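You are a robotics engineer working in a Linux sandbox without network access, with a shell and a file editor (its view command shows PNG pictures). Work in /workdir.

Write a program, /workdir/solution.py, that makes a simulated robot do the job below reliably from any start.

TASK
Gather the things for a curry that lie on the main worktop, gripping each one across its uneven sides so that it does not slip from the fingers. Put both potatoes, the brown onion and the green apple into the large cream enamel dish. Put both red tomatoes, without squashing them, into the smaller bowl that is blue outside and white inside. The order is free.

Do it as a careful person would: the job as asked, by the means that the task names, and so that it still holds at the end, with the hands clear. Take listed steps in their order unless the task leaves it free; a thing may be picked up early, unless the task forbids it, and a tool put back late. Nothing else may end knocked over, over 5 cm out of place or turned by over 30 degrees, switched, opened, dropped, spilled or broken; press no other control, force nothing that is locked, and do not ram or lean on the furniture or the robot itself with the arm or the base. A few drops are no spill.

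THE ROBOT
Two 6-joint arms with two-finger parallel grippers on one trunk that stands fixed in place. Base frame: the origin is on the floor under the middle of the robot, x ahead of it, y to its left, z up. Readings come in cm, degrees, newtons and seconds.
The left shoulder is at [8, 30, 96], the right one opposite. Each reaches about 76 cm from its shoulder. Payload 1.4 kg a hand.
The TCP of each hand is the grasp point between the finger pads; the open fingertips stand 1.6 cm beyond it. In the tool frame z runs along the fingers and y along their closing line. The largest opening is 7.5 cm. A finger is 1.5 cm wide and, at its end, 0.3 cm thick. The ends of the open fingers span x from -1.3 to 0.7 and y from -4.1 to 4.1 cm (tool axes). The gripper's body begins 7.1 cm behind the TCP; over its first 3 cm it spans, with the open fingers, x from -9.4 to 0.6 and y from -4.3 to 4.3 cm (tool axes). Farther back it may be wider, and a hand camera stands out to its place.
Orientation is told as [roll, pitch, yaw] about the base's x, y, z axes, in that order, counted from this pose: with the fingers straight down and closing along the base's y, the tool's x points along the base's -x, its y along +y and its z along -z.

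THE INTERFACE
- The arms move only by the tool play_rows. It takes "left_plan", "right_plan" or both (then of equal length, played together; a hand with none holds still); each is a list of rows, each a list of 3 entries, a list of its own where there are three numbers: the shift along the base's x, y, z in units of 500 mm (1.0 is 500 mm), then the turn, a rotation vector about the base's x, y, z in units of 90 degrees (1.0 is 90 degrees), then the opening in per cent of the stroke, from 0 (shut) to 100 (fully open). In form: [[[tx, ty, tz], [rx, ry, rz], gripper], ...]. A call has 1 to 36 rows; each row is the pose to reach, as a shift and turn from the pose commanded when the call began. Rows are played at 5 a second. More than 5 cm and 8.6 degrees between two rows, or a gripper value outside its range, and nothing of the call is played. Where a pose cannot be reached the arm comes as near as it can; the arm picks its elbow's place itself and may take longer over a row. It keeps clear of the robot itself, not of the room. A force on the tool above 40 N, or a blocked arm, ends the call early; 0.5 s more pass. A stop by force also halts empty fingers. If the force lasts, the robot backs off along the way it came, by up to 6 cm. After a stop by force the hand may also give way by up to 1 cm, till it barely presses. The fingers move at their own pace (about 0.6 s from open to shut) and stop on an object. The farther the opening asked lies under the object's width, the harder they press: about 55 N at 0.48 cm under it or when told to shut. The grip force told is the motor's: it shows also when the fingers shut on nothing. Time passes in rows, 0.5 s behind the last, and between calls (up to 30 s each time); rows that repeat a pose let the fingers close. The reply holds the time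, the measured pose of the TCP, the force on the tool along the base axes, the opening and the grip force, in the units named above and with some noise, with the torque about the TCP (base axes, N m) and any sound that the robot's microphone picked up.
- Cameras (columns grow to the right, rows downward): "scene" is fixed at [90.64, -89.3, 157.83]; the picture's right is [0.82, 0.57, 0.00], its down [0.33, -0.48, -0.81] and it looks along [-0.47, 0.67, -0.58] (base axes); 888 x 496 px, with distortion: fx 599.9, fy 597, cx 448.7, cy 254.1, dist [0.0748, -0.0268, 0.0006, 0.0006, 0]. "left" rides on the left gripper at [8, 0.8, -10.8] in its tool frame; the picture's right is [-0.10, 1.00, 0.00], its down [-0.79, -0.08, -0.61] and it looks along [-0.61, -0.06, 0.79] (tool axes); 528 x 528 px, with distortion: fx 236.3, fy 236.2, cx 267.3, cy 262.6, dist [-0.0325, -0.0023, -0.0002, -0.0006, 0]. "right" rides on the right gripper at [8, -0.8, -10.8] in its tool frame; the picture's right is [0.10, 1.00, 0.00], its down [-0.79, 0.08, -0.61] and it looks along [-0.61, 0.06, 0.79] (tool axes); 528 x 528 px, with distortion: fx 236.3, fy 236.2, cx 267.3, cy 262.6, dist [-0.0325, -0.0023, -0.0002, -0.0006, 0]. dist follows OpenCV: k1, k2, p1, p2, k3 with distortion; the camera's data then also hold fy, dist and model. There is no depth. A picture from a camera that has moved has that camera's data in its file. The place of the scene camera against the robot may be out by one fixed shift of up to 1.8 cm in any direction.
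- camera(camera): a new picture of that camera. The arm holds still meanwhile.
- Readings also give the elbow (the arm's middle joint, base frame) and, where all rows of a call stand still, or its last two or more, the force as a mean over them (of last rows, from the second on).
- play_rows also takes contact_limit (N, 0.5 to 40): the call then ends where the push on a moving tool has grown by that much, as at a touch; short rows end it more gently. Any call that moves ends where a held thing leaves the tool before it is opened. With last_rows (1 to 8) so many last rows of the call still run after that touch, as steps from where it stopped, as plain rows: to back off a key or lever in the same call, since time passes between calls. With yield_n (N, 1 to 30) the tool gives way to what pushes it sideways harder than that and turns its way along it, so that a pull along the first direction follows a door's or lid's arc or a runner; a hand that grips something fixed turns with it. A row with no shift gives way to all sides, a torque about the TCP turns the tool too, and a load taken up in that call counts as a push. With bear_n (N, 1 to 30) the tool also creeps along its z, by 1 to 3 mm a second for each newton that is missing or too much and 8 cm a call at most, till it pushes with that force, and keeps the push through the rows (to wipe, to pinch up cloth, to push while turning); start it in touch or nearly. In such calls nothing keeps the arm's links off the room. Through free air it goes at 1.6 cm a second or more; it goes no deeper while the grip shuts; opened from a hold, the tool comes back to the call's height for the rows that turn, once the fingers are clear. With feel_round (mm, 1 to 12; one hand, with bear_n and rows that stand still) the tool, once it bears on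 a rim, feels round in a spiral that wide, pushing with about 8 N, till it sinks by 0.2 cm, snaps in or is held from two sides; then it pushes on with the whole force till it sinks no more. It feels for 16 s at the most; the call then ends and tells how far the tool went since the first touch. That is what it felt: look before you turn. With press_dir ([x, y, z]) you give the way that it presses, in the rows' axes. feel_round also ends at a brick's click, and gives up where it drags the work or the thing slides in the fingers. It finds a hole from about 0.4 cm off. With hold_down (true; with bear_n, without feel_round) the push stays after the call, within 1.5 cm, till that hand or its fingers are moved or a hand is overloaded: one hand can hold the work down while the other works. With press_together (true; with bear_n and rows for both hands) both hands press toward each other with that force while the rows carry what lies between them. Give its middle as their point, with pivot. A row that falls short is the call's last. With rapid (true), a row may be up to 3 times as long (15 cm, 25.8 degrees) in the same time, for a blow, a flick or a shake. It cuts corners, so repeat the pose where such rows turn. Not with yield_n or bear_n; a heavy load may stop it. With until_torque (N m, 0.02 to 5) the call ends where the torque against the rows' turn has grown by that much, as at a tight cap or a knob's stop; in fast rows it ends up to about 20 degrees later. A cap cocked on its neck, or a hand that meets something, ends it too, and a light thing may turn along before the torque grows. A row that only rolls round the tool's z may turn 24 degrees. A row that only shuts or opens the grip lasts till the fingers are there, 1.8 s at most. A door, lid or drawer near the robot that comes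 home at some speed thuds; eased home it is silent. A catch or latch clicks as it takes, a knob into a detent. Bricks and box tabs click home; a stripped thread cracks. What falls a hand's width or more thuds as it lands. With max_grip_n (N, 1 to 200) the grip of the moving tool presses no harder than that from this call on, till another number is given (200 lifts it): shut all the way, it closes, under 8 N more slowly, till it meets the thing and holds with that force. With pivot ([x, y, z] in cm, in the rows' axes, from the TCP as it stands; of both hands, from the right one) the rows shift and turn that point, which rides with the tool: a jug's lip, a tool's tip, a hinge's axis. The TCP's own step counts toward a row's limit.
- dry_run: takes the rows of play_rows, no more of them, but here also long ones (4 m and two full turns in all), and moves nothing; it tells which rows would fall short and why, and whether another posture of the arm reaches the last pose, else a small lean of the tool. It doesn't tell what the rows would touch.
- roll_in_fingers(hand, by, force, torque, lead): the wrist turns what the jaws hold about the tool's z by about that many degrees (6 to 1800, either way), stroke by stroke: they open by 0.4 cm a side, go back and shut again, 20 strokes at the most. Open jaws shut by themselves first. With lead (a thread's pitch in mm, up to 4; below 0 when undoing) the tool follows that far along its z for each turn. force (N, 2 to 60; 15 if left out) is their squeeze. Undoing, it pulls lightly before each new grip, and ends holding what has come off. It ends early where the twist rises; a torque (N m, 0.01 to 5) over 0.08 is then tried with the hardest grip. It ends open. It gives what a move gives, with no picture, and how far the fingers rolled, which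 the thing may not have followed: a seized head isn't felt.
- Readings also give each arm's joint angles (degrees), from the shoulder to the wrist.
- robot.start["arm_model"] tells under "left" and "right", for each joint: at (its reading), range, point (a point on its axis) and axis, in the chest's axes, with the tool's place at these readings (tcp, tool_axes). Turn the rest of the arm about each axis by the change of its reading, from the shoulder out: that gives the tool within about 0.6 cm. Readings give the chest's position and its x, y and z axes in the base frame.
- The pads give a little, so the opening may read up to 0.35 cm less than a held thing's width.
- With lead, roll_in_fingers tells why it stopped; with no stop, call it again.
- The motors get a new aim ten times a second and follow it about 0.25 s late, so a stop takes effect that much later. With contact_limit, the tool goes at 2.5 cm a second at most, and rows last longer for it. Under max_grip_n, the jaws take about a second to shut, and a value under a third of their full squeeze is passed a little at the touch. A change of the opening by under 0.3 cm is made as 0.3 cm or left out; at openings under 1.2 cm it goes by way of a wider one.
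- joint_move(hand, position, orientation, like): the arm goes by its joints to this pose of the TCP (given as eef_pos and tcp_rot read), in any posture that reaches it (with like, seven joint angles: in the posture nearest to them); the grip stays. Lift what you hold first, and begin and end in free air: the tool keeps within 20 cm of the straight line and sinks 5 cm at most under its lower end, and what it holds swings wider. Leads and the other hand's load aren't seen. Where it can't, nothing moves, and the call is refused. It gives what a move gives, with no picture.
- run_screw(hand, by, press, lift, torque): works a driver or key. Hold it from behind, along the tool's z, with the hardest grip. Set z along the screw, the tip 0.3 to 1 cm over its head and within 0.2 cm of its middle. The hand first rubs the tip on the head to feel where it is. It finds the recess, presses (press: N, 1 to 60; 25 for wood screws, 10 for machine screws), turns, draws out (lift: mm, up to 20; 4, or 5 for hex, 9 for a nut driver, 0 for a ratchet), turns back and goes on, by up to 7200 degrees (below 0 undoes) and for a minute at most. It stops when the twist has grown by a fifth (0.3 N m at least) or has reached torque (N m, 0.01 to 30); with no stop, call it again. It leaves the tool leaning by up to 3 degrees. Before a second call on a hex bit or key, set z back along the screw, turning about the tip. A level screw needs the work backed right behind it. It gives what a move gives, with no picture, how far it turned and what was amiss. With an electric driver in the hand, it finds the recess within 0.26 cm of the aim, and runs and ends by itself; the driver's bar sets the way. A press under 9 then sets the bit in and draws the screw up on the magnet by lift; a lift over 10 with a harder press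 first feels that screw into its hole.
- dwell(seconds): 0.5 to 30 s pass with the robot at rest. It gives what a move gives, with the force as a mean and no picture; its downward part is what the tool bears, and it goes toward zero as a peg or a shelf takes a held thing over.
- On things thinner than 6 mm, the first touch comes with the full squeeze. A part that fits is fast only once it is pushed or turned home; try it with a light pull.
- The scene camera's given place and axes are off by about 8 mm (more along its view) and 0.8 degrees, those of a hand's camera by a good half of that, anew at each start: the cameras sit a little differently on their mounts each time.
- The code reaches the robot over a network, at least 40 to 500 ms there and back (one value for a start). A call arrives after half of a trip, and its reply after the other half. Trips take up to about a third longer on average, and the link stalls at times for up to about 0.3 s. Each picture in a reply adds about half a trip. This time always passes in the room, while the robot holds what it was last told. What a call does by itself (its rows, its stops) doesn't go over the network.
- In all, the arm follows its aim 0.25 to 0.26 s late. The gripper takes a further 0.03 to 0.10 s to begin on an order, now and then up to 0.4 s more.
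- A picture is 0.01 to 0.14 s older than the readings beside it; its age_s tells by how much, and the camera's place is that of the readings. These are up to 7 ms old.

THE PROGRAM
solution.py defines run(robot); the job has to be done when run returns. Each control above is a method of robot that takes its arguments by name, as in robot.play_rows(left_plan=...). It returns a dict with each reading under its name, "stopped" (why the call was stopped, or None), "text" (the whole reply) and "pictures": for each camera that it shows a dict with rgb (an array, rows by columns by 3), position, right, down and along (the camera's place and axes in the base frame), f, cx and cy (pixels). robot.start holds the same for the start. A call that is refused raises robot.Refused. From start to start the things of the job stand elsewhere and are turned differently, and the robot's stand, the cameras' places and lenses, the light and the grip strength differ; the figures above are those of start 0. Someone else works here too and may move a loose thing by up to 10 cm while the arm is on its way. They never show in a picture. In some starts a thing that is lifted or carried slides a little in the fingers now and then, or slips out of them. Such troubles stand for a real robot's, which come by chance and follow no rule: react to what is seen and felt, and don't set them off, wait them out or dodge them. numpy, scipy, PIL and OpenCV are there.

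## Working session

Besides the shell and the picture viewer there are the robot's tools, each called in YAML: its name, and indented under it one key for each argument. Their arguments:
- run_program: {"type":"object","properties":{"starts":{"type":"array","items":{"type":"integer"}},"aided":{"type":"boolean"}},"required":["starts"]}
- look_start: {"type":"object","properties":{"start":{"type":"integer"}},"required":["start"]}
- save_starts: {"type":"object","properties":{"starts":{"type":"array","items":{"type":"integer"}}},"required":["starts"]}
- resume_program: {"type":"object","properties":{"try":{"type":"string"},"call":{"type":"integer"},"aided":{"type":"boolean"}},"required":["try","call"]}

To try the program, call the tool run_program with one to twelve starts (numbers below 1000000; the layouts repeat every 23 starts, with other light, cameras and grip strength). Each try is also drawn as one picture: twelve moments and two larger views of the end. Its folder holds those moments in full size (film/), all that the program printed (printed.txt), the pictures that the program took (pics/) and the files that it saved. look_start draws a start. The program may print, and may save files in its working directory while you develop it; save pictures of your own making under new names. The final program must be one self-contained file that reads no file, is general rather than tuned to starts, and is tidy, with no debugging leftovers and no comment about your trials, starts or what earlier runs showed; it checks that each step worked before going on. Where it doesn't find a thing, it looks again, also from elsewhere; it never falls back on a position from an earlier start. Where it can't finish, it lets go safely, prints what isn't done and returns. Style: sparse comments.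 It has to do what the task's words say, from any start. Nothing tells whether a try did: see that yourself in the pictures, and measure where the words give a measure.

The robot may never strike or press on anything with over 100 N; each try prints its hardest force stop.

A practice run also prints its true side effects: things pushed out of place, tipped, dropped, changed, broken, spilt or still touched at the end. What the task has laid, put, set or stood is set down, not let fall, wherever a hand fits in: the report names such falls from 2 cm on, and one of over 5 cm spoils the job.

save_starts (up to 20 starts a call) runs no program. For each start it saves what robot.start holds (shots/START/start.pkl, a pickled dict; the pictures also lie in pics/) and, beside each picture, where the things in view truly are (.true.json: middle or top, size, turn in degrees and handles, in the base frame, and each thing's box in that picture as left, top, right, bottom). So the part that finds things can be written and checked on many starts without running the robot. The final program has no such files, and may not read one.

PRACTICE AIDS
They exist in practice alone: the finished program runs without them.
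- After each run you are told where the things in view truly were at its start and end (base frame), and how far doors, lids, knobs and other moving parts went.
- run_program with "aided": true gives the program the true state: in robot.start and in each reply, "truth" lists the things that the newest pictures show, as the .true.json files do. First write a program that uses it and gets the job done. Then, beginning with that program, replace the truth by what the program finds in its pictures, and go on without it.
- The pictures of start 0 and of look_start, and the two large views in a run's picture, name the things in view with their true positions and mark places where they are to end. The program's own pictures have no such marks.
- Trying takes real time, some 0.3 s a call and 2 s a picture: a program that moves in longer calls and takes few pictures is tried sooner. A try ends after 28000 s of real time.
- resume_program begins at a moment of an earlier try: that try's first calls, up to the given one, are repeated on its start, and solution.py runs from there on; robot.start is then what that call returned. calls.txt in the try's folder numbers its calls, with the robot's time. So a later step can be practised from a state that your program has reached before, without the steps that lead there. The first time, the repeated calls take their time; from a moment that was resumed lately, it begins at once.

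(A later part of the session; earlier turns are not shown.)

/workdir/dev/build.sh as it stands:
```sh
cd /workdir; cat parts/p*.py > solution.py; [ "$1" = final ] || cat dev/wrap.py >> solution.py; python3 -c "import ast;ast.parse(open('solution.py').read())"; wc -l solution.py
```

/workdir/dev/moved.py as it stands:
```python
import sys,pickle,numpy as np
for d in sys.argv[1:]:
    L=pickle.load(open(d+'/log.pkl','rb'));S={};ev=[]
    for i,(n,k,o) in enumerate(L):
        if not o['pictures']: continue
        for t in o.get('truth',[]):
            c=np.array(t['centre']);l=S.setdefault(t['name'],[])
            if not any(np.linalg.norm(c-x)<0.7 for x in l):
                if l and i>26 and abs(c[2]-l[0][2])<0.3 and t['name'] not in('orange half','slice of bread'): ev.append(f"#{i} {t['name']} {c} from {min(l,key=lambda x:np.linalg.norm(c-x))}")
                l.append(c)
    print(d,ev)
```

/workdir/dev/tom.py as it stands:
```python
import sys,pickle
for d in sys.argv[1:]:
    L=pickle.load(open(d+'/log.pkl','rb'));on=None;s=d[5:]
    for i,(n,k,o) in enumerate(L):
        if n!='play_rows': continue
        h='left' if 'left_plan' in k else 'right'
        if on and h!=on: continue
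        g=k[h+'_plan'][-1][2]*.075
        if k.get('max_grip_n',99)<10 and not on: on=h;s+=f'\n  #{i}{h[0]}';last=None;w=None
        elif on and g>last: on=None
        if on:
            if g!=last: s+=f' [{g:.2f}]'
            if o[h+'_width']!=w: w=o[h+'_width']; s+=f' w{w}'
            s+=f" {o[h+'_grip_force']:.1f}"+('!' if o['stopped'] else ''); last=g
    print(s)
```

run_program:
  starts: [24,25,27,28]
  aided: true

```text
start 24: the program ran to its end; ended at 495 s after 284 calls; force stops 0; side effects: none; picture: runs/014_start24/film.png
truly, at the start (base frame, cm): potato middle [49.2, -37.2, 91.8], turned 84.0 degrees; enamel dish middle [66.4, -21.0, 93.8], turned 90.0 degrees; onion middle [50.1, -18.8, 92.8], turned -13.0 degrees; potato middle [49.2, -54.4, 91.8], turned 119.0 degrees; apple middle [49.9, 4.5, 92.8], turned 179.0 degrees; tomato middle [49.2, 17.3, 92.4]; porridge bowl middle [62.9, 11.4, 92.9], turned -88.0 degrees; tomato middle [66.1, 32.6, 92.4]; worktop top drawer middle [74.7, 29.2, 78.8], slid to 0.0 (shut 0.0, open 54.0); worktop third drawer middle [74.7, 29.2, 64.8], slid to 0.0 (shut 0.0, open 54.0); orange half middle [78.5, 12.5, 93.0], turned 90.0 degrees; plate cupboard right door middle [49.8, -55.5, 49.2], turned to 0.0 degrees (shut 0.0, open 100.0); plastic board middle [78.5, 8.2, 90.6], turned 90.0 degrees; sponge middle [78.0, 53.0, 91.6]
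truly, at the end (base frame, cm): potato middle [69.7, -23.5, 92.7], turned -131.0 degrees; enamel dish middle [66.4, -21.1, 93.8], turned 92.0 degrees; onion middle [62.9, -18.0, 93.8], turned -27.0 degrees; potato middle [68.6, -16.5, 93.2], turned 103.0 degrees; apple middle [63.3, -25.3, 94.6], turned -69.0 degrees; tomato middle [65.6, 9.5, 93.6]; porridge bowl middle [63.1, 11.4, 92.9], turned -90.0 degrees; tomato middle [60.1, 12.3, 94.1]
truly, parts that move: worktop top drawer slides from 0 (shut) to 540 (open) mm: 0 at the start, 0 to 0 on the way, 0 at the end; worktop third drawer slides from 0 (shut) to 540 (open) mm: 0 at the start, 0 to 0 on the way, 0 at the end; plate cupboard right door turns from 0 (shut) to 100 (open) degrees: 0 at the start, 0 to 0 on the way, 0 at the end; sandwich press switch turns from -7 (shut) to 7 (open) degrees: -7 at the start, -7 to -7 on the way, -7 at the end; kitchen scale tare button slides from 0 (shut) to 2 (open) mm: -0 at the start, -0 to -0 on the way, -0 at the end; sandwich press plate turns from 0 (shut) to 100 (open) degrees: 0.1 at the start, -0 to 0.1 on the way, -0 at the end; plate cupboard left door turns from 0 (shut) to 100 (open) degrees: 0 at the start, 0 to 0 on the way, 0 at the end; filter tap turns from 0 (shut) to 60 (open) degrees: -0 at the start, -0 to -0 on the way, -0 at the end
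Setback: the potato has left the fingers.
Setback: the potato has left the fingers.
Setback: the apple has left the fingers.

start 25: the program ran to its end; ended at 441 s after 279 calls; force stops 0; side effects: none; picture: runs/014_start25/film.png
truly, at the start (base frame, cm): potato middle [50.1, -30.6, 91.8], turned 94.0 degrees; enamel dish middle [66.4, -21.0, 93.8], turned 90.0 degrees; onion middle [51.8, -7.6, 92.8], turned -91.0 degrees; potato middle [59.6, -44.8, 91.8], turned 160.0 degrees; apple middle [60.6, -2.0, 92.8], turned -72.0 degrees; tomato middle [50.0, 22.3, 92.4]; porridge bowl middle [62.7, 12.6, 92.9], turned 177.0 degrees; tomato middle [51.9, 40.3, 92.4]; plate cupboard right door middle [49.8, -55.5, 49.2], turned to 0.0 degrees (shut 0.0, open 100.0)
truly, at the end (base frame, cm): potato middle [69.3, -18.0, 92.6], turned 175.0 degrees; enamel dish middle [66.4, -21.1, 93.8], turned 90.0 degrees; onion middle [62.5, -18.1, 94.0], turned -84.0 degrees; potato middle [70.8, -24.4, 93.1], turned -75.0 degrees; apple middle [64.1, -25.1, 93.7], turned -89.0 degrees; tomato middle [65.0, 11.7, 93.4]; porridge bowl middle [62.7, 12.6, 92.9], turned 177.0 degrees; tomato middle [59.7, 13.6, 94.3]
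truly, parts that move: plate cupboard right door turns from 0 (shut) to 100 (open) degrees: 0 at the start, 0 to 0 on the way, 0 at the end; sandwich press switch turns from -7 (shut) to 7 (open) degrees: -7 at the start, -7 to -7 on the way, -7 at the end; kitchen scale tare button slides from 0 (shut) to 2 (open) mm: -0 at the start, -0 to -0 on the way, -0 at the end; sandwich press plate turns from 0 (shut) to 100 (open) degrees: 0.1 at the start, 0 to 0.1 on the way, -0 at the end; plate cupboard left door turns from 0 (shut) to 100 (open) degrees: 0 at the start, 0 to 0 on the way, 0 at the end; worktop top drawer slides from 0 (shut) to 540 (open) mm: 0 at the start, 0 to 0 on the way, 0 at the end; filter tap turns from 0 (shut) to 60 (open) degrees: -0 at the start, -0 to -0 on the way, -0 at the end; worktop third drawer slides from 0 (shut) to 540 (open) mm: 0 at the start, 0 to 0 on the way, 0 at the end

start 27: the program ran to its end; ended at 432 s after 282 calls; force stops 0; side effects: none; picture: runs/014_start27/film.png
truly, at the start (base frame, cm): potato middle [50.1, -30.6, 91.8], turned 94.0 degrees; enamel dish middle [66.4, -21.0, 93.8], turned 90.0 degrees; onion middle [50.6, -20.5, 92.8], turned -179.0 degrees; potato middle [53.5, -43.3, 91.8], turned 107.0 degrees; apple middle [62.4, -4.6, 92.8], turned 98.0 degrees; tomato middle [50.5, 16.6, 92.4]; porridge bowl middle [64.5, 12.0, 92.9], turned 90.0 degrees; tomato middle [51.1, 32.9, 92.4]; worktop top drawer middle [74.7, 29.2, 78.8], slid to 0.0 (shut 0.0, open 54.0); slice of bread middle [80.6, -38.2, 92.1]; orange half middle [78.5, 12.5, 93.0], turned 90.0 degrees; worktop third drawer middle [74.7, 29.2, 64.8], slid to 0.0 (shut 0.0, open 54.0); plate cupboard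 left door middle [49.8, -15.1, 49.2], turned to 0.0 degrees (shut 0.0, open 100.0); bread board middle [80.5, -44.5, 90.7], turned 90.0 degrees; sandwich press switch middle [82.7, -26.5, 92.5], turned to -7.0 degrees (shut -7.0, open 7.0); sponge middle [78.0, 53.0, 91.6]
truly, at the end (base frame, cm): potato middle [71.6, -22.5, 93.2], turned -118.0 degrees; enamel dish middle [66.4, -21.0, 93.8], turned 91.0 degrees; onion middle [66.3, -24.5, 93.0], turned -89.0 degrees; potato middle [67.6, -17.5, 92.6], turned 180.0 degrees; apple middle [61.0, -19.3, 94.2], turned 107.0 degrees; tomato middle [66.9, 10.7, 93.4]; porridge bowl middle [64.5, 11.9, 92.9], turned 93.0 degrees; tomato middle [61.4, 12.4, 94.3]
truly, parts that move: worktop top drawer slides from 0 (shut) to 540 (open) mm: 0 at the start, 0 to 0 on the way, 0 at the end; worktop third drawer slides from 0 (shut) to 540 (open) mm: 0 at the start, 0 to 0 on the way, 0 at the end; plate cupboard left door turns from 0 (shut) to 100 (open) degrees: 0 at the start, 0 to 0 on the way, 0 at the end; sandwich press switch turns from -7 (shut) to 7 (open) degrees: -7 at the start, -7 to -7 on the way, -7 at the end; kitchen scale tare button slides from 0 (shut) to 2 (open) mm: -0 at the start, -0 to -0 on the way, -0 at the end; plate cupboard right door turns from 0 (shut) to 100 (open) degrees: 0 at the start, 0 to 0 on the way, 0 at the end; sandwich press plate turns from 0 (shut) to 100 (open) degrees: 0.1 at the start, 0 to 0.1 on the way, -0 at the end; filter tap turns from 0 (shut) to 60 (open) degrees: -0 at the start, -0 to -0 on the way, -0 at the end
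Setback: the potato has left the fingers.
Setback: the onion has left the fingers.
Setback: the tomato has left the fingers.

start 28: the program ran to its end; ended at 370 s after 221 calls; force stops 0; side effects: none; picture: runs/014_start28/film.png
truly, at the start (base frame, cm): potato middle [51.3, -26.6, 91.8], turned -80.0 degrees; enamel dish middle [66.4, -21.0, 93.8], turned 90.0 degrees; onion middle [50.6, -12.4, 92.8], turned -178.0 degrees; potato middle [63.1, -42.3, 91.8], turned -144.0 degrees; apple middle [59.8, -2.3, 92.8], turned 117.0 degrees; tomato middle [52.6, 25.3, 92.4]; porridge bowl middle [64.5, 12.0, 92.9], turned 90.0 degrees; tomato middle [60.6, 36.5, 92.4]; worktop top drawer middle [74.7, 29.2, 78.8], slid to 0.0 (shut 0.0, open 54.0); slice of bread middle [80.6, -38.2, 92.1]; worktop third drawer middle [74.7, 29.2, 64.8], slid to 0.0 (shut 0.0, open 54.0); orange half middle [78.5, 12.5, 93.0], turned 90.0 degrees; plate cupboard left door middle [49.8, -15.1, 49.2], turned to 0.0 degrees (shut 0.0, open 100.0); bread board middle [80.5, -44.5, 90.7], turned 90.0 degrees; plastic board middle [78.5, 8.2, 90.6], turned 90.0 degrees
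truly, at the end (base frame, cm): potato middle [70.0, -16.7, 93.1], turned -47.0 degrees; enamel dish middle [66.3, -20.6, 93.8], turned 87.0 degrees; onion middle [63.7, -18.2, 93.5], turned -178.0 degrees; potato middle [69.4, -22.8, 92.7], turned -168.0 degrees; apple middle [62.6, -24.0, 94.2], turned 119.0 degrees; tomato middle [61.7, 13.5, 94.2]; porridge bowl middle [64.4, 12.1, 92.9], turned 88.0 degrees; tomato middle [66.8, 11.1, 93.4]
truly, parts that move: worktop top drawer slides from 0 (shut) to 540 (open) mm: 0 at the start, 0 to 0 on the way, 0 at the end; worktop third drawer slides from 0 (shut) to 540 (open) mm: 0 at the start, 0 to 0 on the way, 0 at the end; plate cupboard left door turns from 0 (shut) to 100 (open) degrees: 0 at the start, 0 to 0 on the way, 0 at the end; kitchen scale tare button slides from 0 (shut) to 2 (open) mm: -0 at the start, -0 to -0 on the way, -0 at the end; sandwich press switch turns from -7 (shut) to 7 (open) degrees: -7 at the start, -7 to -7 on the way, -7 at the end; sandwich press plate turns from 0 (shut) to 100 (open) degrees: 0.1 at the start, 0 to 0.1 on the way, -0 at the end; filter tap turns from 0 (shut) to 60 (open) degrees: -0 at the start, -0 to -0 on the way, -0 at the end; iron heat dial turns from 0 (shut) to 270 (open) degrees: 0 at the start, 0 to 0 on the way, 0 at the end
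```

```bash
cd /workdir && grep -E "SETBACK|RELOC|FAULT|ANCHOR" runs/014*/trace.txt | grep -v ":1 RELOC" | cut -c10-150; python3 dev/tom.py runs/014*; python3 dev/moved.py runs/014*
```

```text
start24/trace.txt:12 RELOC potato [ 49.15 -55.59  91.95] cov1.00
start24/trace.txt:39 FAULT ('carry', 1, 0.3)
start24/trace.txt:42 SETBACK the potato has left the fingers
start24/trace.txt:44 ANCHOR False [ 51.89 -35.35 102.02]
start24/trace.txt:47 RELOC potato [ 65.8  -35.73  91.95] cov1.00
start24/trace.txt:93 FAULT ('lift', 3, 0.9)
start24/trace.txt:96 SETBACK the potato has left the fingers
start24/trace.txt:98 ANCHOR False [ 47.89 -54.32 103.43]
start24/trace.txt:178 FAULT ('carry', 6, 0.35)
start24/trace.txt:181 SETBACK the apple has left the fingers
start24/trace.txt:183 ANCHOR False [ 53.88  -3.53 101.56]
start25/trace.txt:119 FAULT ('relay', 3, 0)
start25/trace.txt:180 FAULT ('relay', 5, 0)
start25/trace.txt:227 ANCHOR False [48.87 -8.45 92.18]
start27/trace.txt:39 FAULT ('lift', 1, 0.5)
start27/trace.txt:42 SETBACK the potato has left the fingers
start27/trace.txt:44 ANCHOR False [ 54.28 -42.74  98.75]
start27/trace.txt:123 FAULT ('lift', 4, 0.5)
start27/trace.txt:126 SETBACK the onion has left the fingers
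start27/trace.txt:128 ANCHOR False [ 50.91 -19.93  99.24]
start27/trace.txt:131 RELOC onion [ 57.58 -28.11  92.4 ] cov0.83
start27/trace.txt:213 FAULT ('lift', 7, 0.5)
start27/trace.txt:216 SETBACK the tomato has left the fingers
start27/trace.txt:218 ANCHOR False [50.92 16.61 98.99]
014_start24
  #232l [5.76] w5.83 5.6 5.3 5.0 5.2 4.8 5.3 5.3 5.5 4.8 5.4
  #263l [5.76] w5.86 5.7 5.5 6.3 5.8 4.9 5.6 6.2 5.6 5.8
014_start25
  #192r [5.76] w5.81 5.3 5.0 4.9 4.9 4.7 5.5 5.3 4.7 5.2 5.2
  #226l [5.76] w5.85 7.3! 7.3 7.2 6.6 6.7 7.2 6.9 6.1 6.9 6.6
  #259l [5.76] w5.81 6.5 6.1 6.3 6.5 6.2 6.2 6.1 6.7
014_start27
  #213l [5.76] w5.81 5.5 5.3
  #232l [5.76] w5.82 6.2 5.3 5.4 5.6 5.6 5.6 5.5 5.3
  #260l [5.76] w5.81 5.5 5.0 4.9 5.4 5.2 5.5 4.7 4.9 5.5 4.5
014_start28
  #169l [5.76] w5.88 5.6 w5.86 5.9 5.6 6.0 5.1 5.6 5.8 w5.88 6.7
  #200l [5.76] w5.82 6.0 w5.8 5.2 5.5 5.5 5.8 4.8 5.6 5.0 5.2
runs/014_start24 ['#47 potato [ 66.4 -35.1  92. ] from [ 49.2 -37.2  91.8]']
runs/014_start25 ['#36 rooibos tea bag [ 97.5 -54.3  90.9] from [ 97.5 -49.7  90.9]', '#145 apple [51.4 -8.  92.9] from [51.1 -7.7 95.9]', '#211 tomato [49.7 -8.5 92.4] from [51.5 -7.9 92.8]']
runs/014_start27 ['#47 potato [ 54.5 -43.5  91.8] from [ 53.5 -43.3  91.8]', '#163 onion [ 66.1 -24.4  93. ] from [ 66.5 -24.9  93.3]']
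runs/014_start28 ['#28 rooibos tea bag [ 97.5 -54.3  90.9] from [ 97.5 -49.7  90.9]']
```

View /workdir/runs/014_start25/film.png

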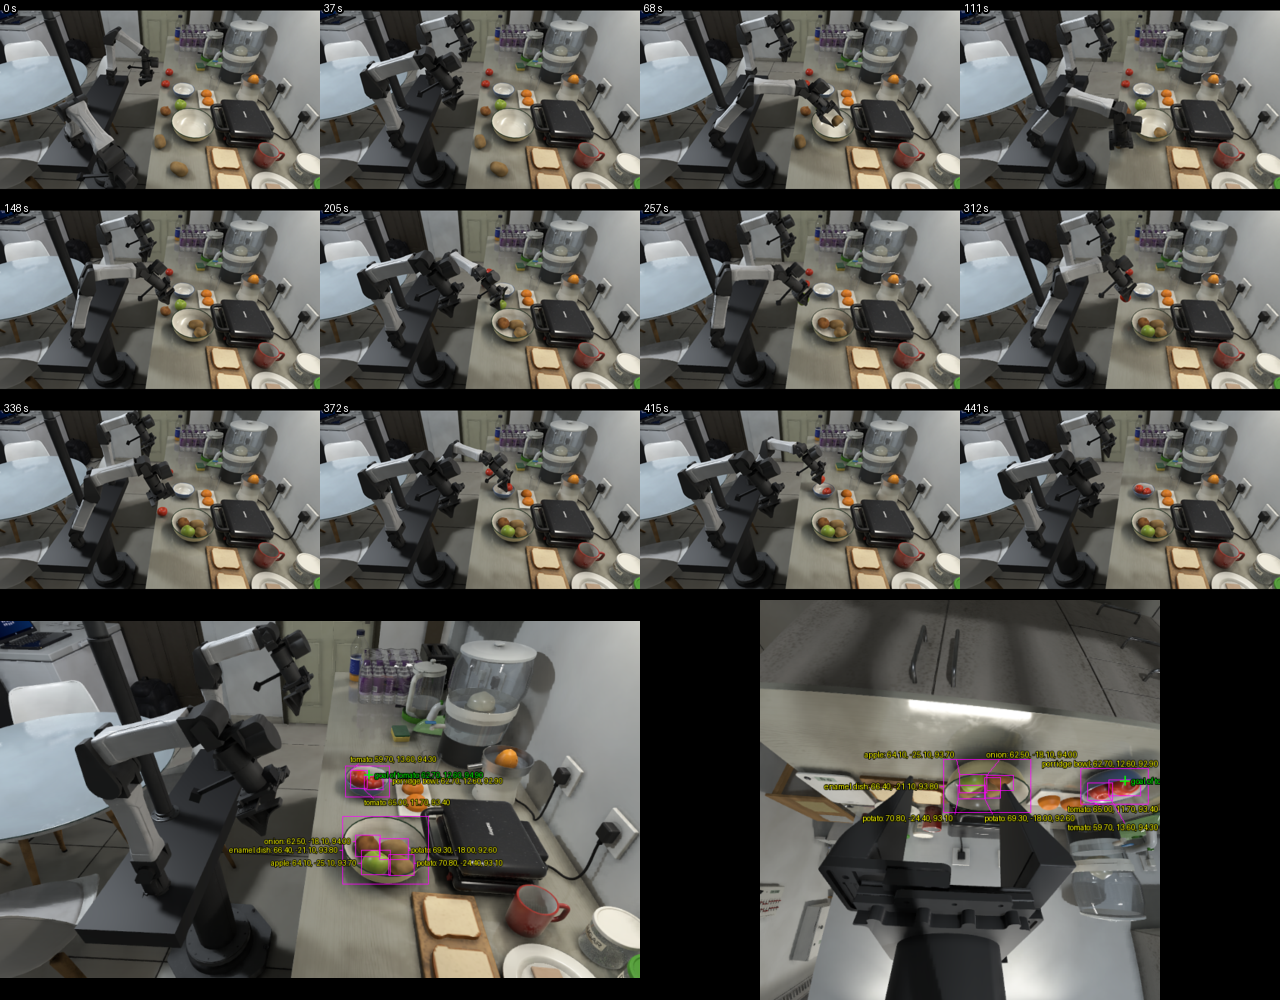

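```bash
cd /workdir && sh dev/build.sh && grep -n "^FAULTS" solution.py
```

```text
1476 solution.py
1440:FAULTS = {}
```

run_program:
  starts: [33,40,41,42,43,44,45,46,47,48,49,50]
  aided: true

```text
start 33: the simulator could not run this start; take another

start 40: the program ran to its end; ended at 363 s after 211 calls; force stops 0; side effects: none; picture: runs/015_start40/film.png
truly, at the start (base frame, cm): potato middle [44.8, -45.1, 91.8], turned 49.0 degrees; enamel dish middle [61.4, -26.0, 93.8], turned 90.0 degrees; onion middle [44.2, -25.7, 92.8], turned 105.0 degrees; potato middle [58.6, -49.9, 91.8], turned 143.0 degrees; apple middle [59.4, -5.8, 92.8], turned 7.0 degrees; tomato middle [47.0, 5.3, 92.4]; porridge bowl middle [59.5, 7.0, 92.9], turned 90.0 degrees; tomato middle [52.9, 24.4, 92.4]; worktop top drawer middle [69.7, 24.2, 78.8], slid to 0.0 (shut 0.0, open 54.0); plate cupboard right door middle [44.8, -60.5, 49.2], turned to 0.0 degrees (shut 0.0, open 100.0)
truly, at the end (base frame, cm): potato middle [64.7, -29.8, 93.2], turned -162.0 degrees; enamel dish middle [61.4, -26.0, 93.8], turned 90.0 degrees; onion middle [57.7, -29.2, 93.9], turned 143.0 degrees; potato middle [64.0, -22.4, 93.0], turned 97.0 degrees; apple middle [57.9, -21.9, 94.1], turned -31.0 degrees; tomato middle [62.0, 5.9, 93.4]; porridge bowl middle [59.6, 7.0, 92.9], turned 91.0 degrees; tomato middle [56.4, 7.8, 94.4]; sandwich press switch middle [77.7, -31.5, 92.5], turned to -7.0 degrees (shut -7.0, open 7.0)
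truly, parts that move: worktop top drawer slides from 0 (shut) to 540 (open) mm: 0 at the start, 0 to 0 on the way, 0 at the end; plate cupboard right door turns from 0 (shut) to 100 (open) degrees: 0 at the start, 0 to 0 on the way, 0 at the end; sandwich press switch turns from -7 (shut) to 7 (open) degrees: -7 at the start, -7 to -7 on the way, -7 at the end; kitchen scale tare button slides from 0 (shut) to 2 (open) mm: -0 at the start, -0 to -0 on the way, -0 at the end; sandwich press plate turns from 0 (shut) to 100 (open) degrees: 0.1 at the start, 0 to 0.1 on the way, -0 at the end; plate cupboard left door turns from 0 (shut) to 100 (open) degrees: 0 at the start, 0 to 0 on the way, 0 at the end; filter tap turns from 0 (shut) to 60 (open) degrees: -0 at the start, -0 to -0 on the way, -0 at the end; worktop third drawer slides from 0 (shut) to 540 (open) mm: 0 at the start, 0 to 0 on the way, 0 at the end

start 41: the program ran to its end; ended at 358 s after 214 calls; force stops 0; side effects: none; picture: runs/015_start41/film.png
truly, at the start (base frame, cm): potato middle [51.6, -30.5, 91.8], turned -83.0 degrees; enamel dish middle [66.4, -26.0, 93.8], turned 90.0 degrees; onion middle [51.9, -19.4, 92.8], turned -91.0 degrees; potato middle [59.3, -44.9, 91.8], turned -79.0 degrees; apple middle [51.8, -9.3, 92.8], turned 77.0 degrees; tomato middle [51.3, 8.3, 92.4]; porridge bowl middle [64.5, 7.0, 92.9], turned 90.0 degrees; tomato middle [56.5, 23.4, 92.4]; worktop top drawer middle [74.7, 24.2, 78.8], slid to 0.0 (shut 0.0, open 54.0); sponge middle [78.0, 48.0, 91.6]; worktop third drawer middle [74.7, 24.2, 64.8], slid to 0.0 (shut 0.0, open 54.0); orange half middle [78.5, 7.5, 93.0], turned 90.0 degrees
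truly, at the end (base frame, cm): potato middle [70.7, -23.3, 93.0], turned -61.0 degrees; enamel dish middle [66.3, -25.9, 93.8], turned 90.0 degrees; onion middle [64.4, -21.5, 93.9], turned -77.0 degrees; potato middle [68.4, -30.0, 92.9], turned 34.0 degrees; apple middle [62.7, -27.9, 93.5], turned 86.0 degrees; tomato middle [62.6, 8.9, 93.9]; porridge bowl middle [64.4, 7.1, 92.9], turned 88.0 degrees; tomato middle [67.2, 5.5, 93.7]
truly, parts that move: worktop top drawer slides from 0 (shut) to 540 (open) mm: 0 at the start, 0 to 0 on the way, 0 at the end; worktop third drawer slides from 0 (shut) to 540 (open) mm: 0 at the start, 0 to 0 on the way, 0 at the end; sandwich press switch turns from -7 (shut) to 7 (open) degrees: -7 at the start, -7 to -7 on the way, -7 at the end; sandwich press plate turns from 0 (shut) to 100 (open) degrees: 0.1 at the start, 0 to 0.1 on the way, -0 at the end; kitchen scale tare button slides from 0 (shut) to 2 (open) mm: -0 at the start, -0 to -0 on the way, -0 at the end; plate cupboard left door turns from 0 (shut) to 100 (open) degrees: 0 at the start, 0 to 0 on the way, 0 at the end; filter tap turns from 0 (shut) to 60 (open) degrees: -0 at the start, -0 to -0 on the way, -0 at the end; juicer cone turns from 0 (shut) to 360 (open) degrees: -0 at the start, -0 to -0 on the way, -0 at the end

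start 42: the program ran to its end; ended at 356 s after 226 calls; force stops 0; side effects: none; picture: runs/015_start42/film.png
truly, at the start (base frame, cm): potato middle [50.1, -25.6, 91.8], turned 94.0 degrees; enamel dish middle [66.4, -16.0, 93.8], turned 90.0 degrees; onion middle [49.7, -13.5, 92.8], turned -177.0 degrees; potato middle [52.1, -44.3, 91.8], turned -118.0 degrees; apple middle [57.6, 3.0, 92.8], turned 55.0 degrees; tomato middle [52.0, 15.4, 92.4]; porridge bowl middle [64.5, 17.0, 92.9], turned 90.0 degrees; tomato middle [57.3, 41.8, 92.4]; worktop top drawer middle [74.7, 34.2, 78.8], slid to 0.0 (shut 0.0, open 54.0); orange half middle [78.5, 17.5, 93.0], turned 90.0 degrees; plastic board middle [78.5, 13.2, 90.6], turned 90.0 degrees; worktop third drawer middle [74.7, 34.2, 64.8], slid to 0.0 (shut 0.0, open 54.0); orange half middle [78.5, 9.0, 93.0], turned 90.0 degrees
truly, at the end (base frame, cm): potato middle [66.7, -13.6, 92.6], turned 96.0 degrees; enamel dish middle [66.4, -16.0, 93.8], turned 90.0 degrees; onion middle [65.2, -20.7, 93.8], turned -158.0 degrees; potato middle [71.1, -18.4, 93.0], turned -115.0 degrees; apple middle [61.2, -15.1, 93.9], turned 70.0 degrees; tomato middle [67.0, 15.4, 93.7]; porridge bowl middle [64.4, 17.2, 92.9], turned 89.0 degrees; tomato middle [62.7, 19.5, 94.0]
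truly, parts that move: worktop top drawer slides from 0 (shut) to 540 (open) mm: 0 at the start, 0 to 0 on the way, 0 at the end; worktop third drawer slides from 0 (shut) to 540 (open) mm: 0 at the start, 0 to 0 on the way, 0 at the end; kitchen scale tare button slides from 0 (shut) to 2 (open) mm: -0 at the start, -0 to -0 on the way, -0 at the end; sandwich press switch turns from -7 (shut) to 7 (open) degrees: -7 at the start, -7 to -7 on the way, -7 at the end; plate cupboard right door turns from 0 (shut) to 100 (open) degrees: 0 at the start, 0 to 0 on the way, 0 at the end; sandwich press plate turns from 0 (shut) to 100 (open) degrees: 0.1 at the start, 0 to 0.1 on the way, -0 at the end; plate cupboard left door turns from 0 (shut) to 100 (open) degrees: 0 at the start, 0 to 0 on the way, 0 at the end; filter tap turns from 0 (shut) to 60 (open) degrees: -0 at the start, -0 to -0 on the way, -0 at the end

start 43: the program ran to its end; ended at 360 s after 211 calls; force stops 0; side effects: none; picture: runs/015_start43/film.png
truly, at the start (base frame, cm): potato middle [49.0, -20.1, 91.8], turned 100.0 degrees; enamel dish middle [66.4, -16.0, 93.8], turned 90.0 degrees; onion middle [50.9, -7.2, 92.8], turned -160.0 degrees; potato middle [54.6, -39.8, 91.8], turned -84.0 degrees; apple middle [48.2, 3.7, 92.8], turned 98.0 degrees; tomato middle [50.7, 20.7, 92.4]; porridge bowl middle [64.5, 17.0, 92.9], turned 90.0 degrees; tomato middle [55.7, 41.3, 92.4]; worktop top drawer middle [74.7, 34.2, 78.8], slid to 0.0 (shut 0.0, open 54.0); slice of bread middle [80.6, -33.2, 92.1]; orange half middle [78.5, 17.5, 93.0], turned 90.0 degrees; bread board middle [80.5, -39.5, 90.7], turned 90.0 degrees; plastic board middle [78.5, 13.2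, 90.6], turned 90.0 degrees; worktop third drawer middle [74.7, 34.2, 64.8], slid to 0.0 (shut 0.0, open 54.0); sandwich press switch middle [82.7, -21.5, 92.5], turned to -7.0 degrees (shut -7.0, open 7.0); slice of bread middle [80.6, -46.0, 92.1]
truly, at the end (base frame, cm): potato middle [69.0, -11.6, 92.9], turned 176.0 degrees; enamel dish middle [66.4, -16.0, 93.8], turned 90.0 degrees; onion middle [62.6, -13.4, 93.9], turned -152.0 degrees; potato middle [69.4, -17.9, 92.5], turned 58.0 degrees; apple middle [63.3, -19.7, 94.0], turned 80.0 degrees; tomato middle [62.4, 19.2, 94.1]; porridge bowl middle [64.4, 17.2, 92.9], turned 88.0 degrees; tomato middle [67.0, 15.4, 93.7]
truly, parts that move: worktop top drawer slides from 0 (shut) to 540 (open) mm: 0 at the start, 0 to 0 on the way, 0 at the end; worktop third drawer slides from 0 (shut) to 540 (open) mm: 0 at the start, 0 to 0 on the way, 0 at the end; sandwich press switch turns from -7 (shut) to 7 (open) degrees: -7 at the start, -7 to -7 on the way, -7 at the end; kitchen scale tare button slides from 0 (shut) to 2 (open) mm: -0 at the start, -0 to -0 on the way, -0 at the end; sandwich press plate turns from 0 (shut) to 100 (open) degrees: 0.1 at the start, 0 to 0.1 on the way, -0 at the end; plate cupboard left door turns from 0 (shut) to 100 (open) degrees: 0 at the start, 0 to 0 on the way, 0 at the end; filter tap turns from 0 (shut) to 60 (open) degrees: -0 at the start, -0 to -0 on the way, -0 at the end; juicer cone turns from 0 (shut) to 360 (open) degrees: -0 at the start, -0 to -0 on the way, -0 at the end

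start 44: the program ran to its end; ended at 377 s after 221 calls; force stops 0; side effects: none; picture: runs/015_start44/film.png
truly, at the start (base frame, cm): potato middle [54.6, -27.2, 91.8], turned -179.0 degrees; enamel dish middle [71.4, -21.0, 93.8], turned 90.0 degrees; onion middle [56.1, -13.9, 92.8], turned -110.0 degrees; potato middle [68.5, -44.7, 91.8], turned -163.0 degrees; apple middle [59.1, -4.2, 92.8], turned 86.0 degrees; tomato middle [57.6, 13.9, 92.4]; porridge bowl middle [69.5, 12.0, 92.9], turned 90.0 degrees; tomato middle [70.3, 33.2, 92.4]; worktop top drawer middle [79.7, 29.2, 78.8], slid to 0.0 (shut 0.0, open 54.0); plate cupboard left door middle [54.8, -15.1, 49.2], turned to 0.0 degrees (shut 0.0, open 100.0)
truly, at the end (base frame, cm): potato middle [73.5, -18.8, 93.0], turned -128.0 degrees; enamel dish middle [71.4, -20.8, 93.8], turned 89.0 degrees; onion middle [68.7, -16.0, 94.7], turned -118.0 degrees; potato middle [74.1, -24.6, 93.0], turned -149.0 degrees; apple middle [67.4, -23.2, 94.1], turned 93.0 degrees; tomato middle [72.4, 10.6, 93.7]; porridge bowl middle [69.6, 11.8, 92.9], turned 92.0 degrees; tomato middle [67.0, 12.9, 93.8]
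truly, parts that move: worktop top drawer slides from 0 (shut) to 540 (open) mm: 0 at the start, 0 to 0 on the way, 0 at the end; plate cupboard left door turns from 0 (shut) to 100 (open) degrees: 0 at the start, 0 to 0 on the way, 0 at the end; sandwich press switch turns from -7 (shut) to 7 (open) degrees: -7 at the start, -7 to -7 on the way, -7 at the end; kitchen scale tare button slides from 0 (shut) to 2 (open) mm: -0 at the start, -0 to -0 on the way, -0 at the end; sandwich press plate turns from 0 (shut) to 100 (open) degrees: 0.1 at the start, 0 to 0.1 on the way, -0 at the end; filter tap turns from 0 (shut) to 60 (open) degrees: -0 at the start, -0 to -0 on the way, -0 at the end; worktop third drawer slides from 0 (shut) to 540 (open) mm: 0 at the start, 0 to 0 on the way, 0 at the end; juicer cone turns from 0 (shut) to 360 (open) degrees: -0 at the start, -0 to -0 on the way, -0 at the end

start 45: the program ran to its end; ended at 409 s after 223 calls; force stops 0; side effects: none; picture: runs/015_start45/film.png
truly, at the start (base frame, cm): potato middle [53.4, -25.1, 91.8], turned 92.0 degrees; enamel dish middle [71.4, -21.0, 93.8], turned 90.0 degrees; onion middle [53.8, -14.2, 92.8], turned 127.0 degrees; potato middle [56.1, -49.0, 91.8], turned -178.0 degrees; apple middle [56.0, 1.7, 92.8], turned -152.0 degrees; tomato middle [53.6, 14.0, 92.4]; porridge bowl middle [69.5, 12.0, 92.9], turned 90.0 degrees; tomato middle [57.5, 30.9, 92.4]; worktop top drawer middle [79.7, 29.2, 78.8], slid to 0.0 (shut 0.0, open 54.0); plate cupboard left door middle [54.8, -15.1, 49.2], turned to 0.0 degrees (shut 0.0, open 100.0)
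truly, at the end (base frame, cm): potato middle [75.0, -18.0, 92.9], turned 145.0 degrees; enamel dish middle [71.4, -21.0, 93.8], turned 90.0 degrees; onion middle [68.1, -18.4, 93.7], turned 121.0 degrees; potato middle [74.2, -24.3, 92.9], turned -138.0 degrees; apple middle [68.0, -25.1, 94.5], turned -174.0 degrees; tomato middle [72.1, 11.3, 93.4]; porridge bowl middle [69.4, 12.0, 92.9], turned 89.0 degrees; tomato middle [67.1, 14.1, 94.2]
truly, parts that move: worktop top drawer slides from 0 (shut) to 540 (open) mm: 0 at the start, 0 to 0 on the way, 0 at the end; plate cupboard left door turns from 0 (shut) to 100 (open) degrees: 0 at the start, 0 to 0 on the way, 0 at the end; kitchen scale tare button slides from 0 (shut) to 2 (open) mm: -0 at the start, -0 to -0 on the way, -0 at the end; plate cupboard right door turns from 0 (shut) to 100 (open) degrees: 0 at the start, 0 to 0 on the way, 0 at the end; sandwich press switch turns from -7 (shut) to 7 (open) degrees: -7 at the start, -7 to -7 on the way, -7 at the end; sandwich press plate turns from 0 (shut) to 100 (open) degrees: 0.1 at the start, 0 to 0.1 on the way, -0 at the end; filter tap turns from 0 (shut) to 60 (open) degrees: -0 at the start, -0 to -0 on the way, -0 at the end; worktop third drawer slides from 0 (shut) to 540 (open) mm: 0 at the start, 0 to 0 on the way, 0 at the end

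start 46: the program ran to its end; ended at 417 s after 220 calls; force stops 0; side effects: none; picture: runs/015_start46/film.png
truly, at the start (base frame, cm): potato middle [49.9, -34.2, 91.8], turned -64.0 degrees; enamel dish middle [66.4, -26.0, 93.8], turned 90.0 degrees; onion middle [49.0, -16.6, 92.8], turned -9.0 degrees; potato middle [50.2, -55.0, 91.8], turned -7.0 degrees; apple middle [48.1, -7.8, 92.8], turned 90.0 degrees; tomato middle [48.7, 3.7, 92.4]; porridge bowl middle [64.5, 7.0, 92.9], turned 90.0 degrees; tomato middle [65.0, 19.7, 92.4]; worktop top drawer middle [74.7, 24.2, 78.8], slid to 0.0 (shut 0.0, open 54.0); sponge middle [78.0, 48.0, 91.6]; worktop third drawer middle [74.7, 24.2, 64.8], slid to 0.0 (shut 0.0, open 54.0); orange half middle [78.5, 7.5, 93.0], turned 90.0 degrees
truly, at the end (base frame, cm): potato middle [70.7, -23.1, 93.0], turned -56.0 degrees; enamel dish middle [66.4, -26.0, 93.8], turned 90.0 degrees; onion middle [64.2, -21.7, 93.9], turned -45.0 degrees; potato middle [68.1, -29.0, 92.6], turned 2.0 degrees; apple middle [61.5, -27.7, 94.4], turned 87.0 degrees; tomato middle [66.4, 5.1, 93.5]; porridge bowl middle [64.4, 7.2, 92.9], turned 87.0 degrees; tomato middle [63.0, 9.7, 94.2]
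truly, parts that move: worktop top drawer slides from 0 (shut) to 540 (open) mm: 0 at the start, 0 to 0 on the way, 0 at the end; worktop third drawer slides from 0 (shut) to 540 (open) mm: 0 at the start, 0 to 0 on the way, 0 at the end; kitchen scale tare button slides from 0 (shut) to 2 (open) mm: -0 at the start, -0 to -0 on the way, -0 at the end; sandwich press switch turns from -7 (shut) to 7 (open) degrees: -7 at the start, -7 to -7 on the way, -7 at the end; plate cupboard right door turns from 0 (shut) to 100 (open) degrees: 0 at the start, 0 to 0 on the way, 0 at the end; sandwich press plate turns from 0 (shut) to 100 (open) degrees: 0.1 at the start, 0 to 0.1 on the way, -0 at the end; plate cupboard left door turns from 0 (shut) to 100 (open) degrees: 0 at the start, 0 to 0 on the way, 0 at the end; filter tap turns from 0 (shut) to 60 (open) degrees: -0 at the start, -0 to -0 on the way, -0 at the end

start 47: the program ran to its end; ended at 412 s after 213 calls; force stops 0; side effects: none; picture: runs/015_start47/film.png
truly, at the start (base frame, cm): potato middle [49.2, -37.2, 91.8], turned 84.0 degrees; enamel dish middle [66.4, -21.0, 93.8], turned 90.0 degrees; onion middle [50.1, -18.8, 92.8], turned -13.0 degrees; potato middle [49.2, -54.4, 91.8], turned 119.0 degrees; apple middle [49.9, 4.5, 92.8], turned 179.0 degrees; tomato middle [49.2, 17.3, 92.4]; porridge bowl middle [62.9, 11.4, 92.9], turned -88.0 degrees; tomato middle [66.1, 32.6, 92.4]; worktop top drawer middle [74.7, 29.2, 78.8], slid to 0.0 (shut 0.0, open 54.0); worktop third drawer middle [74.7, 29.2, 64.8], slid to 0.0 (shut 0.0, open 54.0); orange half middle [78.5, 12.5, 93.0], turned 90.0 degrees; plate cupboard right door middle [49.8, -55.5, 49.2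], turned to 0.0 degrees (shut 0.0, open 100.0); plastic board middle [78.5, 8.2, 90.6], turned 90.0 degrees; sponge middle [78.0, 53.0, 91.6]
truly, at the end (base frame, cm): potato middle [69.4, -23.6, 92.8], turned 13.0 degrees; enamel dish middle [66.4, -21.0, 93.8], turned 90.0 degrees; onion middle [62.7, -17.8, 93.9], turned -26.0 degrees; potato middle [68.8, -16.8, 93.1], turned 116.0 degrees; apple middle [62.8, -24.9, 94.2], turned 172.0 degrees; tomato middle [66.2, 10.8, 93.7]; porridge bowl middle [63.0, 11.4, 92.9], turned -87.0 degrees; tomato middle [60.6, 12.9, 93.7]
truly, parts that move: worktop top drawer slides from 0 (shut) to 540 (open) mm: 0 at the start, 0 to 0 on the way, 0 at the end; worktop third drawer slides from 0 (shut) to 540 (open) mm: 0 at the start, 0 to 0 on the way, 0 at the end; plate cupboard right door turns from 0 (shut) to 100 (open) degrees: 0 at the start, 0 to 0 on the way, 0 at the end; sandwich press switch turns from -7 (shut) to 7 (open) degrees: -7 at the start, -7 to -7 on the way, -7 at the end; kitchen scale tare button slides from 0 (shut) to 2 (open) mm: -0 at the start, -0 to -0 on the way, -0 at the end; sandwich press plate turns from 0 (shut) to 100 (open) degrees: 0.1 at the start, 0 to 0.1 on the way, -0 at the end; plate cupboard left door turns from 0 (shut) to 100 (open) degrees: 0 at the start, 0 to 0 on the way, 0 at the end; filter tap turns from 0 (shut) to 60 (open) degrees: -0 at the start, -0 to -0 on the way, -0 at the end

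start 48: the program ran to its end; ended at 434 s after 247 calls; force stops 0; side effects: none; picture: runs/015_start48/film.png
truly, at the start (base frame, cm): potato middle [50.1, -30.6, 91.8], turned 94.0 degrees; enamel dish middle [66.4, -21.0, 93.8], turned 90.0 degrees; onion middle [51.8, -7.6, 92.8], turned -91.0 degrees; potato middle [59.6, -44.8, 91.8], turned 160.0 degrees; apple middle [60.6, -2.0, 92.8], turned -72.0 degrees; tomato middle [50.0, 22.3, 92.4]; porridge bowl middle [62.7, 12.6, 92.9], turned 177.0 degrees; tomato middle [51.9, 40.3, 92.4]; plate cupboard right door middle [49.8, -55.5, 49.2], turned to 0.0 degrees (shut 0.0, open 100.0)
truly, at the end (base frame, cm): potato middle [71.4, -22.5, 93.1], turned -123.0 degrees; enamel dish middle [66.4, -21.0, 93.8], turned 90.0 degrees; onion middle [65.1, -25.0, 93.7], turned -84.0 degrees; potato middle [67.7, -17.4, 92.6], turned -176.0 degrees; apple middle [61.8, -19.8, 94.4], turned -61.0 degrees; tomato middle [65.3, 10.8, 93.8]; porridge bowl middle [62.8, 12.8, 92.9], turned 175.0 degrees; tomato middle [61.0, 14.6, 94.1]
truly, parts that move: plate cupboard right door turns from 0 (shut) to 100 (open) degrees: 0 at the start, 0 to 0 on the way, 0 at the end; sandwich press switch turns from -7 (shut) to 7 (open) degrees: -7 at the start, -7 to -7 on the way, -7 at the end; kitchen scale tare button slides from 0 (shut) to 2 (open) mm: -0 at the start, -0 to -0 on the way, -0 at the end; sandwich press plate turns from 0 (shut) to 100 (open) degrees: 0.1 at the start, -0 to 0.1 on the way, -0 at the end; plate cupboard left door turns from 0 (shut) to 100 (open) degrees: 0 at the start, 0 to 0 on the way, 0 at the end; worktop top drawer slides from 0 (shut) to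 540 (open) mm: 0 at the start, 0 to 0 on the way, 0 at the end; filter tap turns from 0 (shut) to 60 (open) degrees: -0 at the start, -0 to -0 on the way, -0 at the end; worktop third drawer slides from 0 (shut) to 540 (open) mm: 0 at the start, 0 to 0 on the way, 0 at the end
Not confirmed: the potato was put into the dish but is hidden there.

start 49: the program ran to its end; ended at 370 s after 227 calls; force stops 0; side effects: none; picture: runs/015_start49/film.png
truly, at the start (base frame, cm): potato middle [50.3, -27.5, 91.8], turned -77.0 degrees; enamel dish middle [66.4, -16.0, 93.8], turned 90.0 degrees; onion middle [48.8, -11.5, 92.8], turned -14.0 degrees; potato middle [64.5, -46.1, 91.8], turned -14.0 degrees; apple middle [49.4, 1.6, 92.8], turned 169.0 degrees; tomato middle [51.8, 21.4, 92.4]; porridge bowl middle [64.5, 17.0, 92.9], turned 90.0 degrees; tomato middle [58.6, 31.7, 92.4]; worktop top drawer middle [74.7, 34.2, 78.8], slid to 0.0 (shut 0.0, open 54.0); orange half middle [78.5, 17.5, 93.0], turned 90.0 degrees; plastic board middle [78.5, 13.2, 90.6], turned 90.0 degrees; worktop third drawer middle [74.7, 34.2, 64.8], slid to 0.0 (shut 0.0, open 54.0); orange half middle [78.5, 9.0, 93.0], turned 90.0 degrees
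truly, at the end (base frame, cm): potato middle [68.3, -18.8, 93.2], turned 38.0 degrees; enamel dish middle [66.4, -16.0, 93.8], turned 90.0 degrees; onion middle [64.6, -12.5, 93.8], turned -32.0 degrees; potato middle [70.7, -12.9, 93.2], turned -89.0 degrees; apple middle [62.5, -18.9, 94.2], turned 172.0 degrees; tomato middle [61.8, 16.2, 94.0]; porridge bowl middle [64.6, 16.7, 92.9], turned 89.0 degrees; tomato middle [67.4, 16.9, 93.6]
truly, parts that move: worktop top drawer slides from 0 (shut) to 540 (open) mm: 0 at the start, 0 to 0 on the way, 0 at the end; worktop third drawer slides from 0 (shut) to 540 (open) mm: 0 at the start, 0 to 0 on the way, 0 at the end; kitchen scale tare button slides from 0 (shut) to 2 (open) mm: -0 at the start, -0 to -0 on the way, -0 at the end; sandwich press switch turns from -7 (shut) to 7 (open) degrees: -7 at the start, -7 to -7 on the way, -7 at the end; sandwich press plate turns from 0 (shut) to 100 (open) degrees: 0.1 at the start, 0 to 0.1 on the way, -0 at the end; plate cupboard left door turns from 0 (shut) to 100 (open) degrees: 0 at the start, 0 to 0 on the way, 0 at the end; filter tap turns from 0 (shut) to 60 (open) degrees: -0 at the start, -0 to -0 on the way, -0 at the end; juicer cone turns from 0 (shut) to 360 (open) degrees: -0 at the start, -0 to -0 on the way, -0 at the end

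start 50: the program ran to its end; ended at 367 s after 223 calls; force stops 0; side effects: none; picture: runs/015_start50/film.png
truly, at the start (base frame, cm): potato middle [50.1, -30.6, 91.8], turned 94.0 degrees; enamel dish middle [66.4, -21.0, 93.8], turned 90.0 degrees; onion middle [50.6, -20.5, 92.8], turned -179.0 degrees; potato middle [53.5, -43.3, 91.8], turned 107.0 degrees; apple middle [62.4, -4.6, 92.8], turned 98.0 degrees; tomato middle [50.5, 16.6, 92.4]; porridge bowl middle [64.5, 12.0, 92.9], turned 90.0 degrees; tomato middle [51.1, 32.9, 92.4]; worktop top drawer middle [74.7, 29.2, 78.8], slid to 0.0 (shut 0.0, open 54.0); worktop third drawer middle [74.7, 29.2, 64.8], slid to 0.0 (shut 0.0, open 54.0); orange half middle [78.5, 12.5, 93.0], turned 90.0 degrees; plate cupboard right door middle [49.8, -55.5, 49.2], turned to 0.0 degrees (shut 0.0, open 100.0); sponge middle [78.0, 53.0, 91.6]; plastic board middle [78.5, 8.2, 90.6], turned 90.0 degrees
truly, at the end (base frame, cm): potato middle [69.1, -18.0, 92.6], turned 165.0 degrees; enamel dish middle [66.4, -21.0, 93.8], turned 90.0 degrees; onion middle [62.6, -17.4, 94.0], turned -162.0 degrees; potato middle [69.8, -24.2, 93.0], turned -134.0 degrees; apple middle [63.0, -24.7, 94.0], turned 109.0 degrees; tomato middle [67.2, 11.0, 93.4]; porridge bowl middle [64.7, 12.2, 92.9], turned 87.0 degrees; tomato middle [62.5, 14.3, 94.2]
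truly, parts that move: worktop top drawer slides from 0 (shut) to 540 (open) mm: 0 at the start, 0 to 0 on the way, 0 at the end; worktop third drawer slides from 0 (shut) to 540 (open) mm: 0 at the start, 0 to 0 on the way, 0 at the end; plate cupboard right door turns from 0 (shut) to 100 (open) degrees: 0 at the start, 0 to 0 on the way, 0 at the end; sandwich press plate turns from 0 (shut) to 100 (open) degrees: 0.1 at the start, 0 to 0.1 on the way, -0 at the end; sandwich press switch turns from -7 (shut) to 7 (open) degrees: -7 at the start, -7 to -7 on the way, -7 at the end; plate cupboard left door turns from 0 (shut) to 100 (open) degrees: 0 at the start, 0 to 0 on the way, 0 at the end; filter tap turns from 0 (shut) to 60 (open) degrees: -0 at the start, -0 to -0 on the way, -0 at the end; juicer cone turns from 0 (shut) to 360 (open) degrees: -0 at the start, -0 to -0 on the way, -0 at the end
```

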